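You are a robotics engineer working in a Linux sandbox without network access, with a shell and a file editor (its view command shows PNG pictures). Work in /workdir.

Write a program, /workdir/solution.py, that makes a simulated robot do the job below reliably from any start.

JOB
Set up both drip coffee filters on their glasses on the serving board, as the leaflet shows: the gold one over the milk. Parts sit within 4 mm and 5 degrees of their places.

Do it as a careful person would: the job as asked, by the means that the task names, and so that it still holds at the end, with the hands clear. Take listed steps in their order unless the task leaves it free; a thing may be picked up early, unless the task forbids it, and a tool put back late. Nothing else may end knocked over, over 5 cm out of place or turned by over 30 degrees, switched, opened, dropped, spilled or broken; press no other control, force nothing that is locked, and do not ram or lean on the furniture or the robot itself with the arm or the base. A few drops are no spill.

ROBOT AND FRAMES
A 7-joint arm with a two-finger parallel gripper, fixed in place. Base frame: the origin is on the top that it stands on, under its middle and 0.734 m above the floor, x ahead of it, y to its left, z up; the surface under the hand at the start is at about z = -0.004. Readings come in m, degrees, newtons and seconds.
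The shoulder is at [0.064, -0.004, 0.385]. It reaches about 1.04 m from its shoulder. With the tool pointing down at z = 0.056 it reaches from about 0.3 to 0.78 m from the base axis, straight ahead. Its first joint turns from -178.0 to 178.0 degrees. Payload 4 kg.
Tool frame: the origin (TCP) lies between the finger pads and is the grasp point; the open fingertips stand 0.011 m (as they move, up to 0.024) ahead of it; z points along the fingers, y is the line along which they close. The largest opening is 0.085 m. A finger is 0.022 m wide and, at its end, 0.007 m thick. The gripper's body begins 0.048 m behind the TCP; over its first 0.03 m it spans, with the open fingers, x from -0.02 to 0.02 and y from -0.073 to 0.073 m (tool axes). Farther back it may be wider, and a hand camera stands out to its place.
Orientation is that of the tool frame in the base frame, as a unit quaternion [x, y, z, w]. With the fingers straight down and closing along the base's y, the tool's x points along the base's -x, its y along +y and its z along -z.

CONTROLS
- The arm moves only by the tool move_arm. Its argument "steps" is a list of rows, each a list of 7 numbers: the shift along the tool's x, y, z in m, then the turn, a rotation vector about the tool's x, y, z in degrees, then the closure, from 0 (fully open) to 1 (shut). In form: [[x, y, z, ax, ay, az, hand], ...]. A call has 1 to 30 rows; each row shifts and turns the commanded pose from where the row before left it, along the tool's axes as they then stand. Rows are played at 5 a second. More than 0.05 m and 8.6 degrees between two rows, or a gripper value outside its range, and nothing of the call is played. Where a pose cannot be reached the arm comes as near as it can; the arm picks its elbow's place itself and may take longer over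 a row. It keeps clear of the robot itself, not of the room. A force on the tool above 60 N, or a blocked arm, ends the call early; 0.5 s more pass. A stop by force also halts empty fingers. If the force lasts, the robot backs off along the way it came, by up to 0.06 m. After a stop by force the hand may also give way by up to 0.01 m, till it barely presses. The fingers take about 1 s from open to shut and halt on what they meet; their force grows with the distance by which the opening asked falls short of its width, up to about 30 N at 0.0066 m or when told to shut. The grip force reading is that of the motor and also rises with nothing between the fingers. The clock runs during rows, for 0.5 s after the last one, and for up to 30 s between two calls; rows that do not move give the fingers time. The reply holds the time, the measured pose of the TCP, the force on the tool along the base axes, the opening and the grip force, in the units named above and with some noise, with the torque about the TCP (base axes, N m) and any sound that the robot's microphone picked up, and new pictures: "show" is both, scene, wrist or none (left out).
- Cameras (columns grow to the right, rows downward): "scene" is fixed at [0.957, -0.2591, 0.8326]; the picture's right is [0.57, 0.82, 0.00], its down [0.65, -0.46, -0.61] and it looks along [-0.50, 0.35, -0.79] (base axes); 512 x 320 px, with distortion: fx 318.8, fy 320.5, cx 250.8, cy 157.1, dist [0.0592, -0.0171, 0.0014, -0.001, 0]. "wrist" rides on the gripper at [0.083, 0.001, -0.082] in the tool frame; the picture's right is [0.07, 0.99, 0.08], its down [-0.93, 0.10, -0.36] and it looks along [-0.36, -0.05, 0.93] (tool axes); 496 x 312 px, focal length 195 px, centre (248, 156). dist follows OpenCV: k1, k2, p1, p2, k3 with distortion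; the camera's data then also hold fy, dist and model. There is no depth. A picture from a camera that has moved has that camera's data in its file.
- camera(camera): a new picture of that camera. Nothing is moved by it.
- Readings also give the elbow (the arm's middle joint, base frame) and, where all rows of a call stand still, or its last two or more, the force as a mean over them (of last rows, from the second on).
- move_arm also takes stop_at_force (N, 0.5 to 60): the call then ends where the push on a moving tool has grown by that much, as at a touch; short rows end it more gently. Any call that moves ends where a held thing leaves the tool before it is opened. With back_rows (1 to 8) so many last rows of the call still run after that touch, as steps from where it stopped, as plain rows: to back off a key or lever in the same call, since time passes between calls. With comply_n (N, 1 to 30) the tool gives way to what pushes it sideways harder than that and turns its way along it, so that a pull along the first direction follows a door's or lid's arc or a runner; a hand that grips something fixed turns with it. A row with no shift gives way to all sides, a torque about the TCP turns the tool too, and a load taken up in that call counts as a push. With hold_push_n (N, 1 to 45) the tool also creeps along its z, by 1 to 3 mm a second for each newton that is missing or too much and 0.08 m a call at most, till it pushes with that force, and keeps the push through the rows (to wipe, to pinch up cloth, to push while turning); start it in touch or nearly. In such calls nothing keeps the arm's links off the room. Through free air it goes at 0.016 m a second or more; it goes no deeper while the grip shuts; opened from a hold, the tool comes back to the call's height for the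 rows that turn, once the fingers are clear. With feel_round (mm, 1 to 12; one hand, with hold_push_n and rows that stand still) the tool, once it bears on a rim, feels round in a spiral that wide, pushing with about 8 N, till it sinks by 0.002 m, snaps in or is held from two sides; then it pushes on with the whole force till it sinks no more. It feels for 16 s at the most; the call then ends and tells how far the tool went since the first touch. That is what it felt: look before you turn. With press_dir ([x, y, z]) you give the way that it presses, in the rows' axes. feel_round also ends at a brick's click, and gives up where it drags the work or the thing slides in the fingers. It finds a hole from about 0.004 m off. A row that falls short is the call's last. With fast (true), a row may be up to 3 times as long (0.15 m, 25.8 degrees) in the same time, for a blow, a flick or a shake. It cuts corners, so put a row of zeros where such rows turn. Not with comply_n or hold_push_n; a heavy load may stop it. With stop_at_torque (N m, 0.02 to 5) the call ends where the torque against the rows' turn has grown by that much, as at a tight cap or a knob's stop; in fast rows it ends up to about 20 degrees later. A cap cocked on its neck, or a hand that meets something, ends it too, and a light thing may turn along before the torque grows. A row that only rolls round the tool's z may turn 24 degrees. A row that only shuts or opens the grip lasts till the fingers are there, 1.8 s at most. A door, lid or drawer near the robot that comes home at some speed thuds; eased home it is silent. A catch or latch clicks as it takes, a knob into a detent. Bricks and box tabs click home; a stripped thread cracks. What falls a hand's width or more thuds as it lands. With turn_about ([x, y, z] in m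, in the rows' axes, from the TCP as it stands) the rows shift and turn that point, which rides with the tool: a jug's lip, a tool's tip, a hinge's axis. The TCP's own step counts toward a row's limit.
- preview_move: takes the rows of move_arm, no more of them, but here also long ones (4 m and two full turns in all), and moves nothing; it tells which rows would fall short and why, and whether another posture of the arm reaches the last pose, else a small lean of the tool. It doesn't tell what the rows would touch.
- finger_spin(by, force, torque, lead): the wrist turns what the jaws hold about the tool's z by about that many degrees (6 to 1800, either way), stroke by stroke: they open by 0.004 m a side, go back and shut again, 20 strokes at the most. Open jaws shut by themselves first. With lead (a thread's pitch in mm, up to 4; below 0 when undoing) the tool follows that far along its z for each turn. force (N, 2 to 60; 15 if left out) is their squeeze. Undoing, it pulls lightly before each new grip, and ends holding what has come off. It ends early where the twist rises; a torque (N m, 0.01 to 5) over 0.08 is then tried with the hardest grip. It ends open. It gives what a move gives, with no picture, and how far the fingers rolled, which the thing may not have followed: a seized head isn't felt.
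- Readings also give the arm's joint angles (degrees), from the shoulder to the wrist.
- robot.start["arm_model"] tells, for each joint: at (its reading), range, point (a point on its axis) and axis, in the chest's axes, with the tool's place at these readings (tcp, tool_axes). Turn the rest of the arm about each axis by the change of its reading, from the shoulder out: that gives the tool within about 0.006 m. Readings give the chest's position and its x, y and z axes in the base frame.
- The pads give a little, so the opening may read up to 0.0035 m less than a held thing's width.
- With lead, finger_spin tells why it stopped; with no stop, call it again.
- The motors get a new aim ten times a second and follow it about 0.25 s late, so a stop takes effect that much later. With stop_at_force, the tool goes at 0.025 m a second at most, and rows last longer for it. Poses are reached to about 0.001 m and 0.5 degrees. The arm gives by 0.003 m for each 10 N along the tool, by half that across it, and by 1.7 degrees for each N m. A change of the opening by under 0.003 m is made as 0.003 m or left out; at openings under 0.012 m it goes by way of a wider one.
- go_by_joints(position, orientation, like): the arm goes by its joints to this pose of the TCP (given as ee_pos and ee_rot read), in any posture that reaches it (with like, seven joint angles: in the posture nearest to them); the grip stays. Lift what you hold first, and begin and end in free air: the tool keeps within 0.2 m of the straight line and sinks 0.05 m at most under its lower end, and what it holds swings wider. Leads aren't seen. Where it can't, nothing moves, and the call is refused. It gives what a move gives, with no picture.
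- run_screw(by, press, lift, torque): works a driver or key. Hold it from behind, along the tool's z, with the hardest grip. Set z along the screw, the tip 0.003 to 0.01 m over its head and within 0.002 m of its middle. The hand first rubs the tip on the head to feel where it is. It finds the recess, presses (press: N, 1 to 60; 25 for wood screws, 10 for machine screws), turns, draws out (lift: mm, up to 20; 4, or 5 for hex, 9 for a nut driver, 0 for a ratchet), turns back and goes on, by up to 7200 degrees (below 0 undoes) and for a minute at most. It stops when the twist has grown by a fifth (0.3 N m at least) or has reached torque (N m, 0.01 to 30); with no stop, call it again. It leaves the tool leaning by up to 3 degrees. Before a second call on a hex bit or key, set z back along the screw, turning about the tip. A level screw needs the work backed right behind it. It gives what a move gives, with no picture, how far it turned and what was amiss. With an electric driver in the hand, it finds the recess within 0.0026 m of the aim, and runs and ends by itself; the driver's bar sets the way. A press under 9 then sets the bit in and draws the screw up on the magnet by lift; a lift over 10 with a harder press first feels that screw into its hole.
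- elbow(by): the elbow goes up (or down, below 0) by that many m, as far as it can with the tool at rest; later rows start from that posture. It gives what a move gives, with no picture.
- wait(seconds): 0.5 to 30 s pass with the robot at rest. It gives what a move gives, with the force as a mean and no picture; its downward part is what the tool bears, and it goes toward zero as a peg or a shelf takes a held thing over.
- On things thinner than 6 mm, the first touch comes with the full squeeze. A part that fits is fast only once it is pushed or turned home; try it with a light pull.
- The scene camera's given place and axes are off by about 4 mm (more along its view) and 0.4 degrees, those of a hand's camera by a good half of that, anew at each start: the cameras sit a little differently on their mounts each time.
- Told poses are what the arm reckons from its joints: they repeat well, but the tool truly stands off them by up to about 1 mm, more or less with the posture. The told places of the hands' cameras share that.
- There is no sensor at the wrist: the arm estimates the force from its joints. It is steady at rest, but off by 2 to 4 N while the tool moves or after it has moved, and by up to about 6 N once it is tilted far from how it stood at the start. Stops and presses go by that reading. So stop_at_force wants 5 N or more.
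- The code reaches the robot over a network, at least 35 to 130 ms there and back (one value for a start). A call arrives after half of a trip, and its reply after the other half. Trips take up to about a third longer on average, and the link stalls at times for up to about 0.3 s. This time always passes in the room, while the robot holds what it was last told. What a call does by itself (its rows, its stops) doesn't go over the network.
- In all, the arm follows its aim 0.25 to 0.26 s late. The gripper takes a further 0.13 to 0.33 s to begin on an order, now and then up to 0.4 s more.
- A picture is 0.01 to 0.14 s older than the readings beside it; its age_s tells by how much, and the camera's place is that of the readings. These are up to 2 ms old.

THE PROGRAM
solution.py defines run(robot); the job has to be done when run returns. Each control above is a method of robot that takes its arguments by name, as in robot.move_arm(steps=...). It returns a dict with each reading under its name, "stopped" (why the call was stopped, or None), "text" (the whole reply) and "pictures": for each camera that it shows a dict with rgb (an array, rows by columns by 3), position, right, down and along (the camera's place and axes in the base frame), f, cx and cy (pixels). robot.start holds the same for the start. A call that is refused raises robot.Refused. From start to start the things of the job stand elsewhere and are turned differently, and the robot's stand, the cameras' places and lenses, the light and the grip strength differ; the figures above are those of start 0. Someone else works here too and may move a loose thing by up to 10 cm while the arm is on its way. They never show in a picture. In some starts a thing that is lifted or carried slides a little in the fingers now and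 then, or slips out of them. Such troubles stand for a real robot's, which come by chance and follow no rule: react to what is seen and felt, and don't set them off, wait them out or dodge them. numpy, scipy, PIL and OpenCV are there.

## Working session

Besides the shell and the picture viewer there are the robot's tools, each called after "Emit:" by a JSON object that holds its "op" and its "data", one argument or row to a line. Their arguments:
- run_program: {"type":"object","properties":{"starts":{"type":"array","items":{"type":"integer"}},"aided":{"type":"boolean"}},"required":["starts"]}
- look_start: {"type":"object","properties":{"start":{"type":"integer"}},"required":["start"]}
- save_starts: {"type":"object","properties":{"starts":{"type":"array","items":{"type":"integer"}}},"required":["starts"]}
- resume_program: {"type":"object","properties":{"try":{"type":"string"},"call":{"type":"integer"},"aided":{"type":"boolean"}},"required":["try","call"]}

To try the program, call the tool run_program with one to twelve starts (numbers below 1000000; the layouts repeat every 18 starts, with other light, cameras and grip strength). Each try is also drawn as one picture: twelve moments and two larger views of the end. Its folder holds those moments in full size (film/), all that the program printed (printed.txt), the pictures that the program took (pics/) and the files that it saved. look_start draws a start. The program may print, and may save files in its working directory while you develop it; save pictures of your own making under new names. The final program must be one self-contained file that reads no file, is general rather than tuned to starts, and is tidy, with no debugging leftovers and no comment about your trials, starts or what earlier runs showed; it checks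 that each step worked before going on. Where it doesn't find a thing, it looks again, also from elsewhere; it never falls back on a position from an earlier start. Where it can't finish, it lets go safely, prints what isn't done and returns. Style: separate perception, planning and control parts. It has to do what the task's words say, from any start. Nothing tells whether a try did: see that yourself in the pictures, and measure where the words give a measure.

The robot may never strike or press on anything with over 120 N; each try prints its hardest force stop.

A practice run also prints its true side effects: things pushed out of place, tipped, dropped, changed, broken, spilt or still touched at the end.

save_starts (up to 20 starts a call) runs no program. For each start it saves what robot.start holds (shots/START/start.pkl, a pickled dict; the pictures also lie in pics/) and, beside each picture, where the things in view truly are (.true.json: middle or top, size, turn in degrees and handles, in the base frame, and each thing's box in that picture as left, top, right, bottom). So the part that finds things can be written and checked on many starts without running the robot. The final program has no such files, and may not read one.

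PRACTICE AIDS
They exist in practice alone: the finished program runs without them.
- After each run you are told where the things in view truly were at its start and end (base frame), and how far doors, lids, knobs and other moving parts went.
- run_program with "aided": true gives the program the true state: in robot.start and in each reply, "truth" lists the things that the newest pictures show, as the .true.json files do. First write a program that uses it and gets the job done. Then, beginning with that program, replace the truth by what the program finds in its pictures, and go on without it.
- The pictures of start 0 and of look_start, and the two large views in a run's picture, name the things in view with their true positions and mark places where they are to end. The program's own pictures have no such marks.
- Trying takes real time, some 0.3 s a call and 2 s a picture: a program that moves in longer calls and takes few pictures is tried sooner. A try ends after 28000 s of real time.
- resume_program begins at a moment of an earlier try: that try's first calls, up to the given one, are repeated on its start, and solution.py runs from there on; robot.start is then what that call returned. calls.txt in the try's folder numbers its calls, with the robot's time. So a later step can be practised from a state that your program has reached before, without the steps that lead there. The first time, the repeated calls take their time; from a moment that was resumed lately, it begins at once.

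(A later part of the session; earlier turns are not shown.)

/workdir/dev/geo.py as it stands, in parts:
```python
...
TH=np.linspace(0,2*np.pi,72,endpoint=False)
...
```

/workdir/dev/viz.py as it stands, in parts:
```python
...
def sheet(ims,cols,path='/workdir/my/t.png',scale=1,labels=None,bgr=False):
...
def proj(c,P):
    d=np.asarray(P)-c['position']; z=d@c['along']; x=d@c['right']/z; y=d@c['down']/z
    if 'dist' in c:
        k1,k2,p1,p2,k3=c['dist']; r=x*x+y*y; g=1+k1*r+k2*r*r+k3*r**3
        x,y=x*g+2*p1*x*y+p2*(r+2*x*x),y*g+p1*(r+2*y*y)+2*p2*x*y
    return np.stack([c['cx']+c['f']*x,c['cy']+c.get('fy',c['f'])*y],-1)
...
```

View /workdir/my/t.png

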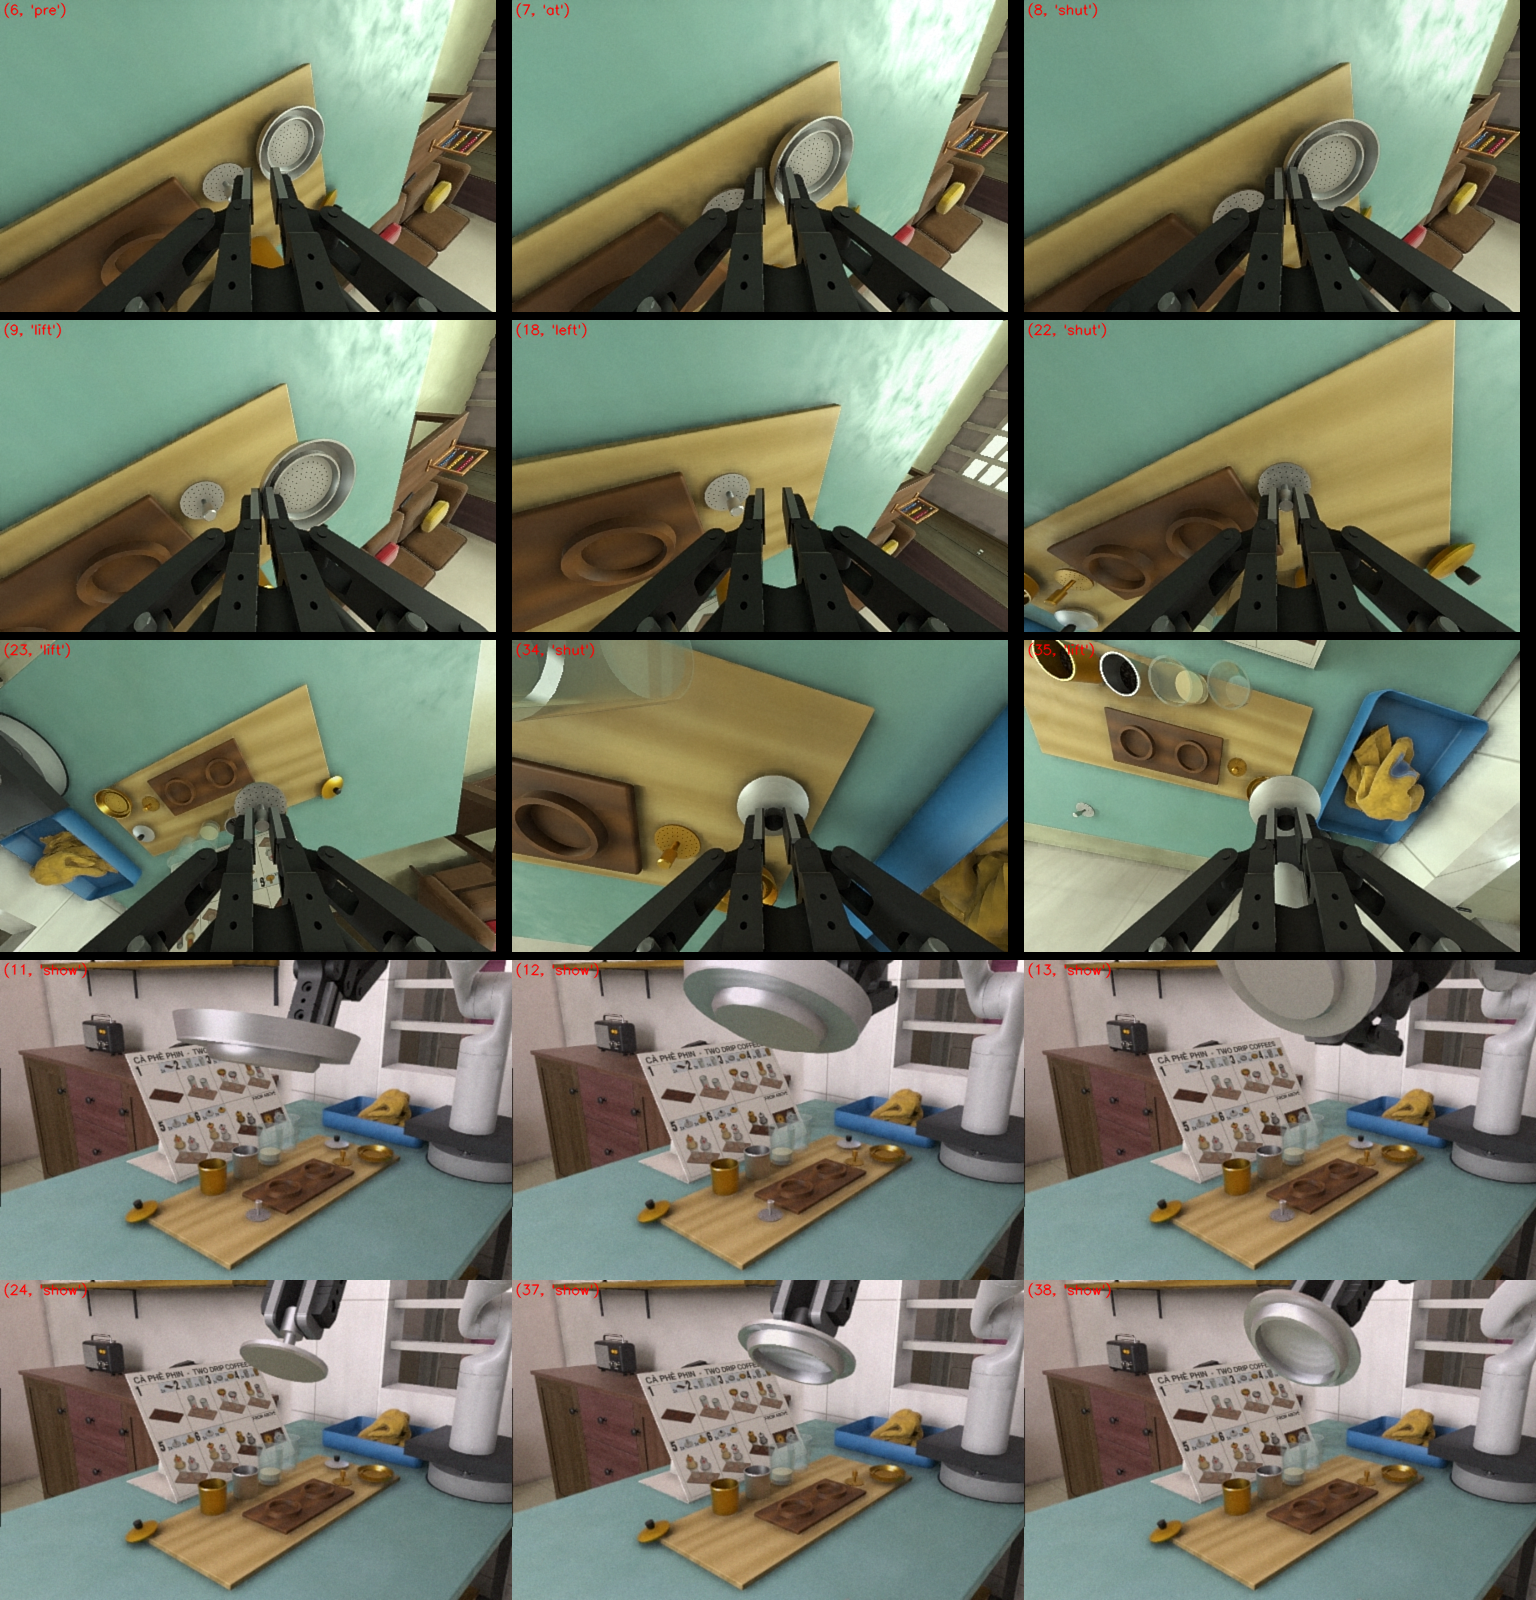

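```bash
cd /workdir/dev; grep -n "left the tool" ../runs/005_start6/printed.txt | cut -c150-500; python3 -c "
from geo import *
L=pickle.load(open('../runs/005_start6/log.pkl','rb'))
ims=[]
for i in(11,12,13,24,37,38):
    c=L[i]['pictures']['scene']; ims.append(c['rgb'][0:130,160:400])
    for t in L[i]['truth']:
        if t['centre'][2]>.2: print(i,t, (np.array(t['centre'])-c['position'])@c['along']/c['f']*1000/4,'mm/px')
sheet(ims,2,scale=4)
print(L[14]['text'])
"
```

```text
3 [ 22  32  24 101  61 -15  20] [-3.1, -1.7, 1.8] 0.0 {'heard': 'thud, thud', 'stopped in row 4': 'the held thing left the tool; the commanded pose is now the measured one'}
9  45  62  77 137 -79 -73] [-0.3, -1.4, 0.2] 0.0 {'heard': 'thud', 'stopped in row 12': 'the held thing left the tool; the commanded pose is now the measured one'}
11 {'name': 'silver filter dish', 'centre': [0.893, 0.223, 0.386], 'size': [0.088, 0.086, 0.018], 'yaw': 158.0, 'tilt': 14, 'foot_top_z': [0.363, 0.41]} 0.12298260894235134 mm/px
12 {'name': 'silver filter dish', 'centre': [0.895, 0.223, 0.402], 'size': [0.088, 0.086, 0.018], 'yaw': 155.0, 'tilt': 30, 'foot_top_z': [0.364, 0.441]} 0.11944425215615069 mm/px
13 {'name': 'silver filter dish', 'centre': [0.89, 0.222, 0.424], 'size': [0.088, 0.086, 0.018], 'yaw': 144.0, 'tilt': 55, 'foot_top_z': [0.369, 0.478]} 0.11783763617793919 mm/px
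24 {'name': 'silver filter press', 'centre': [0.868, 0.215, 0.398], 'size': [0.046, 0.046, 0.03], 'yaw': 153.0, 'tilt': 30, 'foot_top_z': [0.368, 0.427]} 0.13327266795279166 mm/px
37 {'name': 'silver filter lid', 'centre': [0.869, 0.215, 0.397], 'size': [0.062, 0.062, 0.029], 'yaw': -121.0, 'tilt': 32, 'foot_top_z': [0.362, 0.433]} 0.13307787675896504 mm/px
38 {'name': 'silver filter lid', 'centre': [0.875, 0.217, 0.401], 'size': [0.062, 0.062, 0.029], 'yaw': -113.0, 'tilt': 50, 'foot_top_z': [0.358, 0.444]} 0.12937326940535634 mm/px
t: 39.3
ee_pos: [0.7574, 0.0913, 0.3636]
ee_rot: [0.601, 0.652, 0.364, 0.286]
ft_force: [-3.1, -1.7, 1.8]
torque: [0.21, -0.14, -0.12]
gripper_width: 0.0
grasp_force: 33.1
joint angles: [22.5, 31.5, 23.7, 101.4, 60.7, -14.7, 19.6]
elbow: [0.2671, 0.079, 0.7419]
joints allow a turn about the tool's z of: [360.0, -260.0]
chest position: [0.0, -0.0001, 0.3848]
chest axes: [[1.0, 0.0, 0.0], [0.0, 1.0, 0.0], [0.0, 0.0, 1.0]]
heard: thud, thud
stopped in row 4: the held thing left the tool; the commanded pose is now the measured one
```

View /workdir/my/t.png

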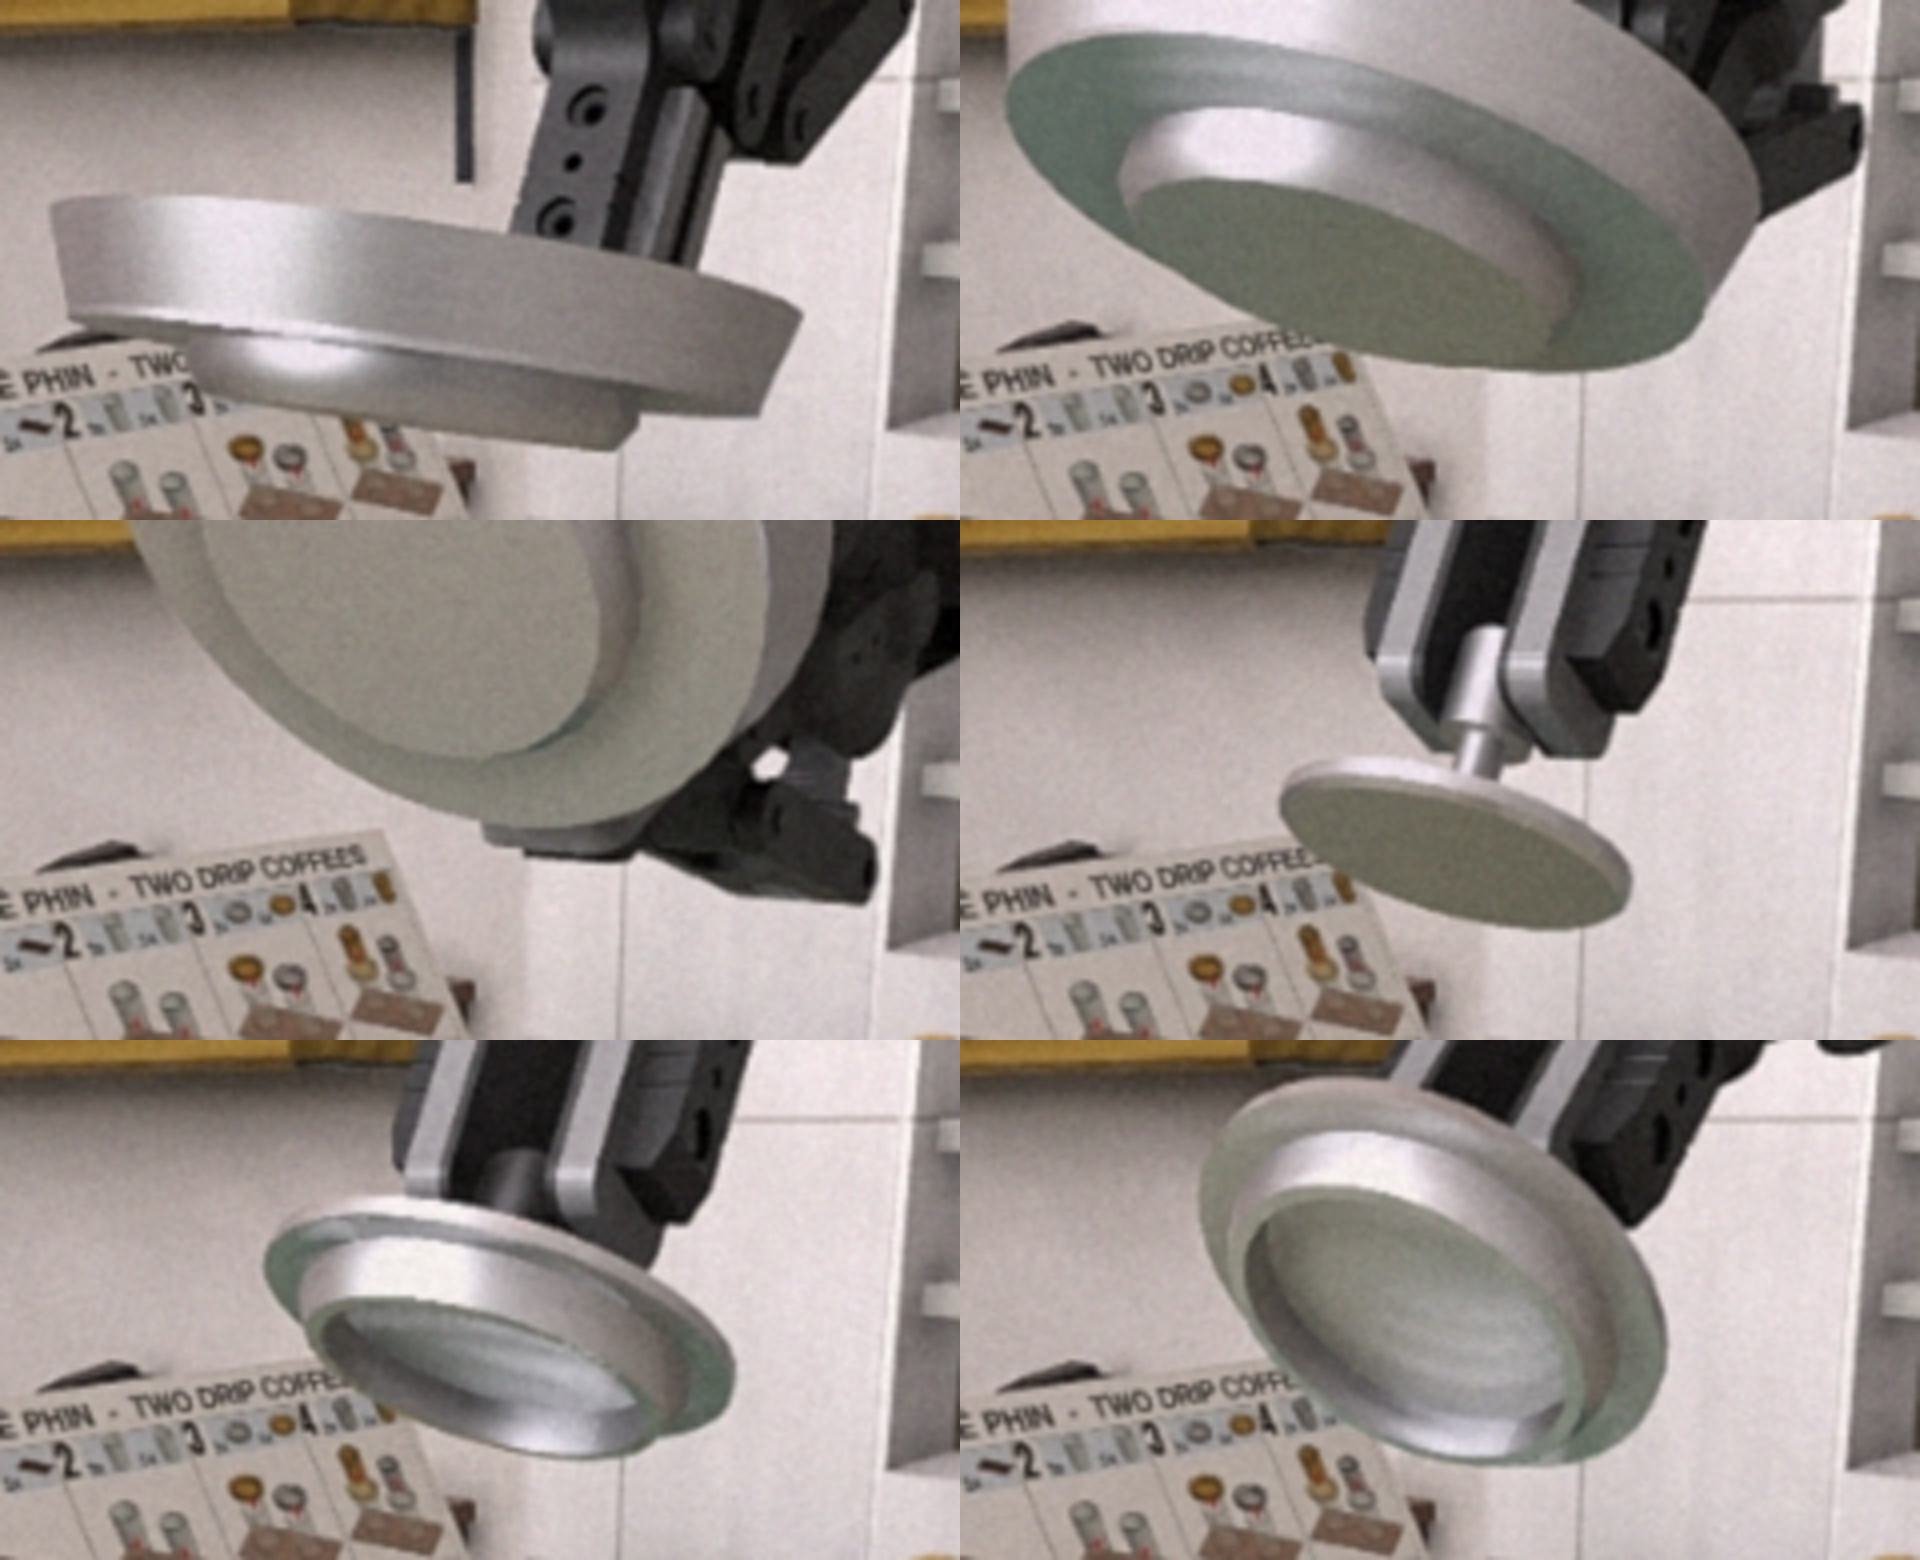

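```bash
cd /workdir/dev; cat > ov.py <<'E'
from geo import *
import itertools,json
def tip(w): return 0.0243-0.05715+np.sqrt(0.05715**2-(w/2-0.0062)**2)
print([(w,round(tip(w),4)) for w in(0,.01,.03,.06,.07,.085)])
def boxes(w):
    t=tip(w);h=w/2; B=[]
    for sg in(-1,1):
        # sections: (z, half x, y inner, y outer)
        secs=[(t,.011,h,h+.007),(t-.037,.011,h,h+.014),(t-.040,.0135,h,h+.020),(t-.058,.0195,h-.004,h+.034),(-.07,.0195,.012,.064)]
        for a,b in zip(secs,secs[1:]):
            B.append(np.array([[sx*s[1],sg*y,s[0]] for s in(a,b) for sx in(-1,1) for y in s[2:]]))
    B.append(np.array([[sx*x,sy*y,z] for z,x,y in[(-.055,.02,.02),(-.075,.037,.04)] for sx in(-1,1) for sy in(-1,1)]))
    return B
ims=[]
for run,idx in(('004_start0',(3,7,13)),('005_start6',(3,6,9,35))):
    L=pickle.load(open(f'../runs/{run}/log.pkl','rb'))
    for i in idx:
        r=L[i];c=r['pictures']['wrist'];R=Rot.from_quat(r['ee_rot']).as_matrix()
        im=cv2.resize((255*(c['rgb']/255.)**.6).astype('u1'),None,fx=2,fy=2)
        for b in boxes(r['gripper_width']):
            u=proj(c,b@R.T+r['ee_pos'])*2; cv2.polylines(im,[cv2.convexHull(u.astype('i4'))],True,(255,0,0),1)
        ims.append(im[280:])
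sheet(ims,2)
ims=[]
for s in(0,6,8,13,15,5):
    d=pickle.load(open(f'../shots/{s}/start.pkl','rb'));c=d['pictures']['scene']
    T={t['name']:t for k in('scene','wrist') for t in json.load(open(f'../shots/{s}/pics/000_{k}.true.json'))['things']}
    im=cv2.resize(c['rgb'],None,fx=2,fy=2)
    def line(P,col=(255,0,0)): cv2.polylines(im,[(proj(c,np.array(P))*2).astype('i4')],True,col,1)
    for z in(.1,.075): line([(-.06,-.13,z),(.14,-.13,z),(.14,.2,z),(-.06,.2,z)])
    line([(0,.12,.1),(0,.12,.5)])
    line([(.1*np.cos(a),.1*np.sin(a),0) for a in TH])
    if 'leaflet' in T:
        t=T['leaflet'];R=Rot.from_euler('z',t['yaw'],degrees=True)
        line(R.apply([(-.21,-.0965,-.1325),(.21,-.0965,-.1325),(.21,.035,.1325),(-.21,.035,.1325)])+t['centre'],(0,0,255))
    ims.append(im)
sheet(ims,2,'../my/t2.png',scale=.9)
E
python3 ov.py
```

```text
[(0, np.float64(0.024)), (0.01, np.float64(0.0243)), (0.03, np.float64(0.0236)), (0.06, np.float64(0.0191)), (0.07, np.float64(0.0165)), (0.085, np.float64(0.0113))]
```

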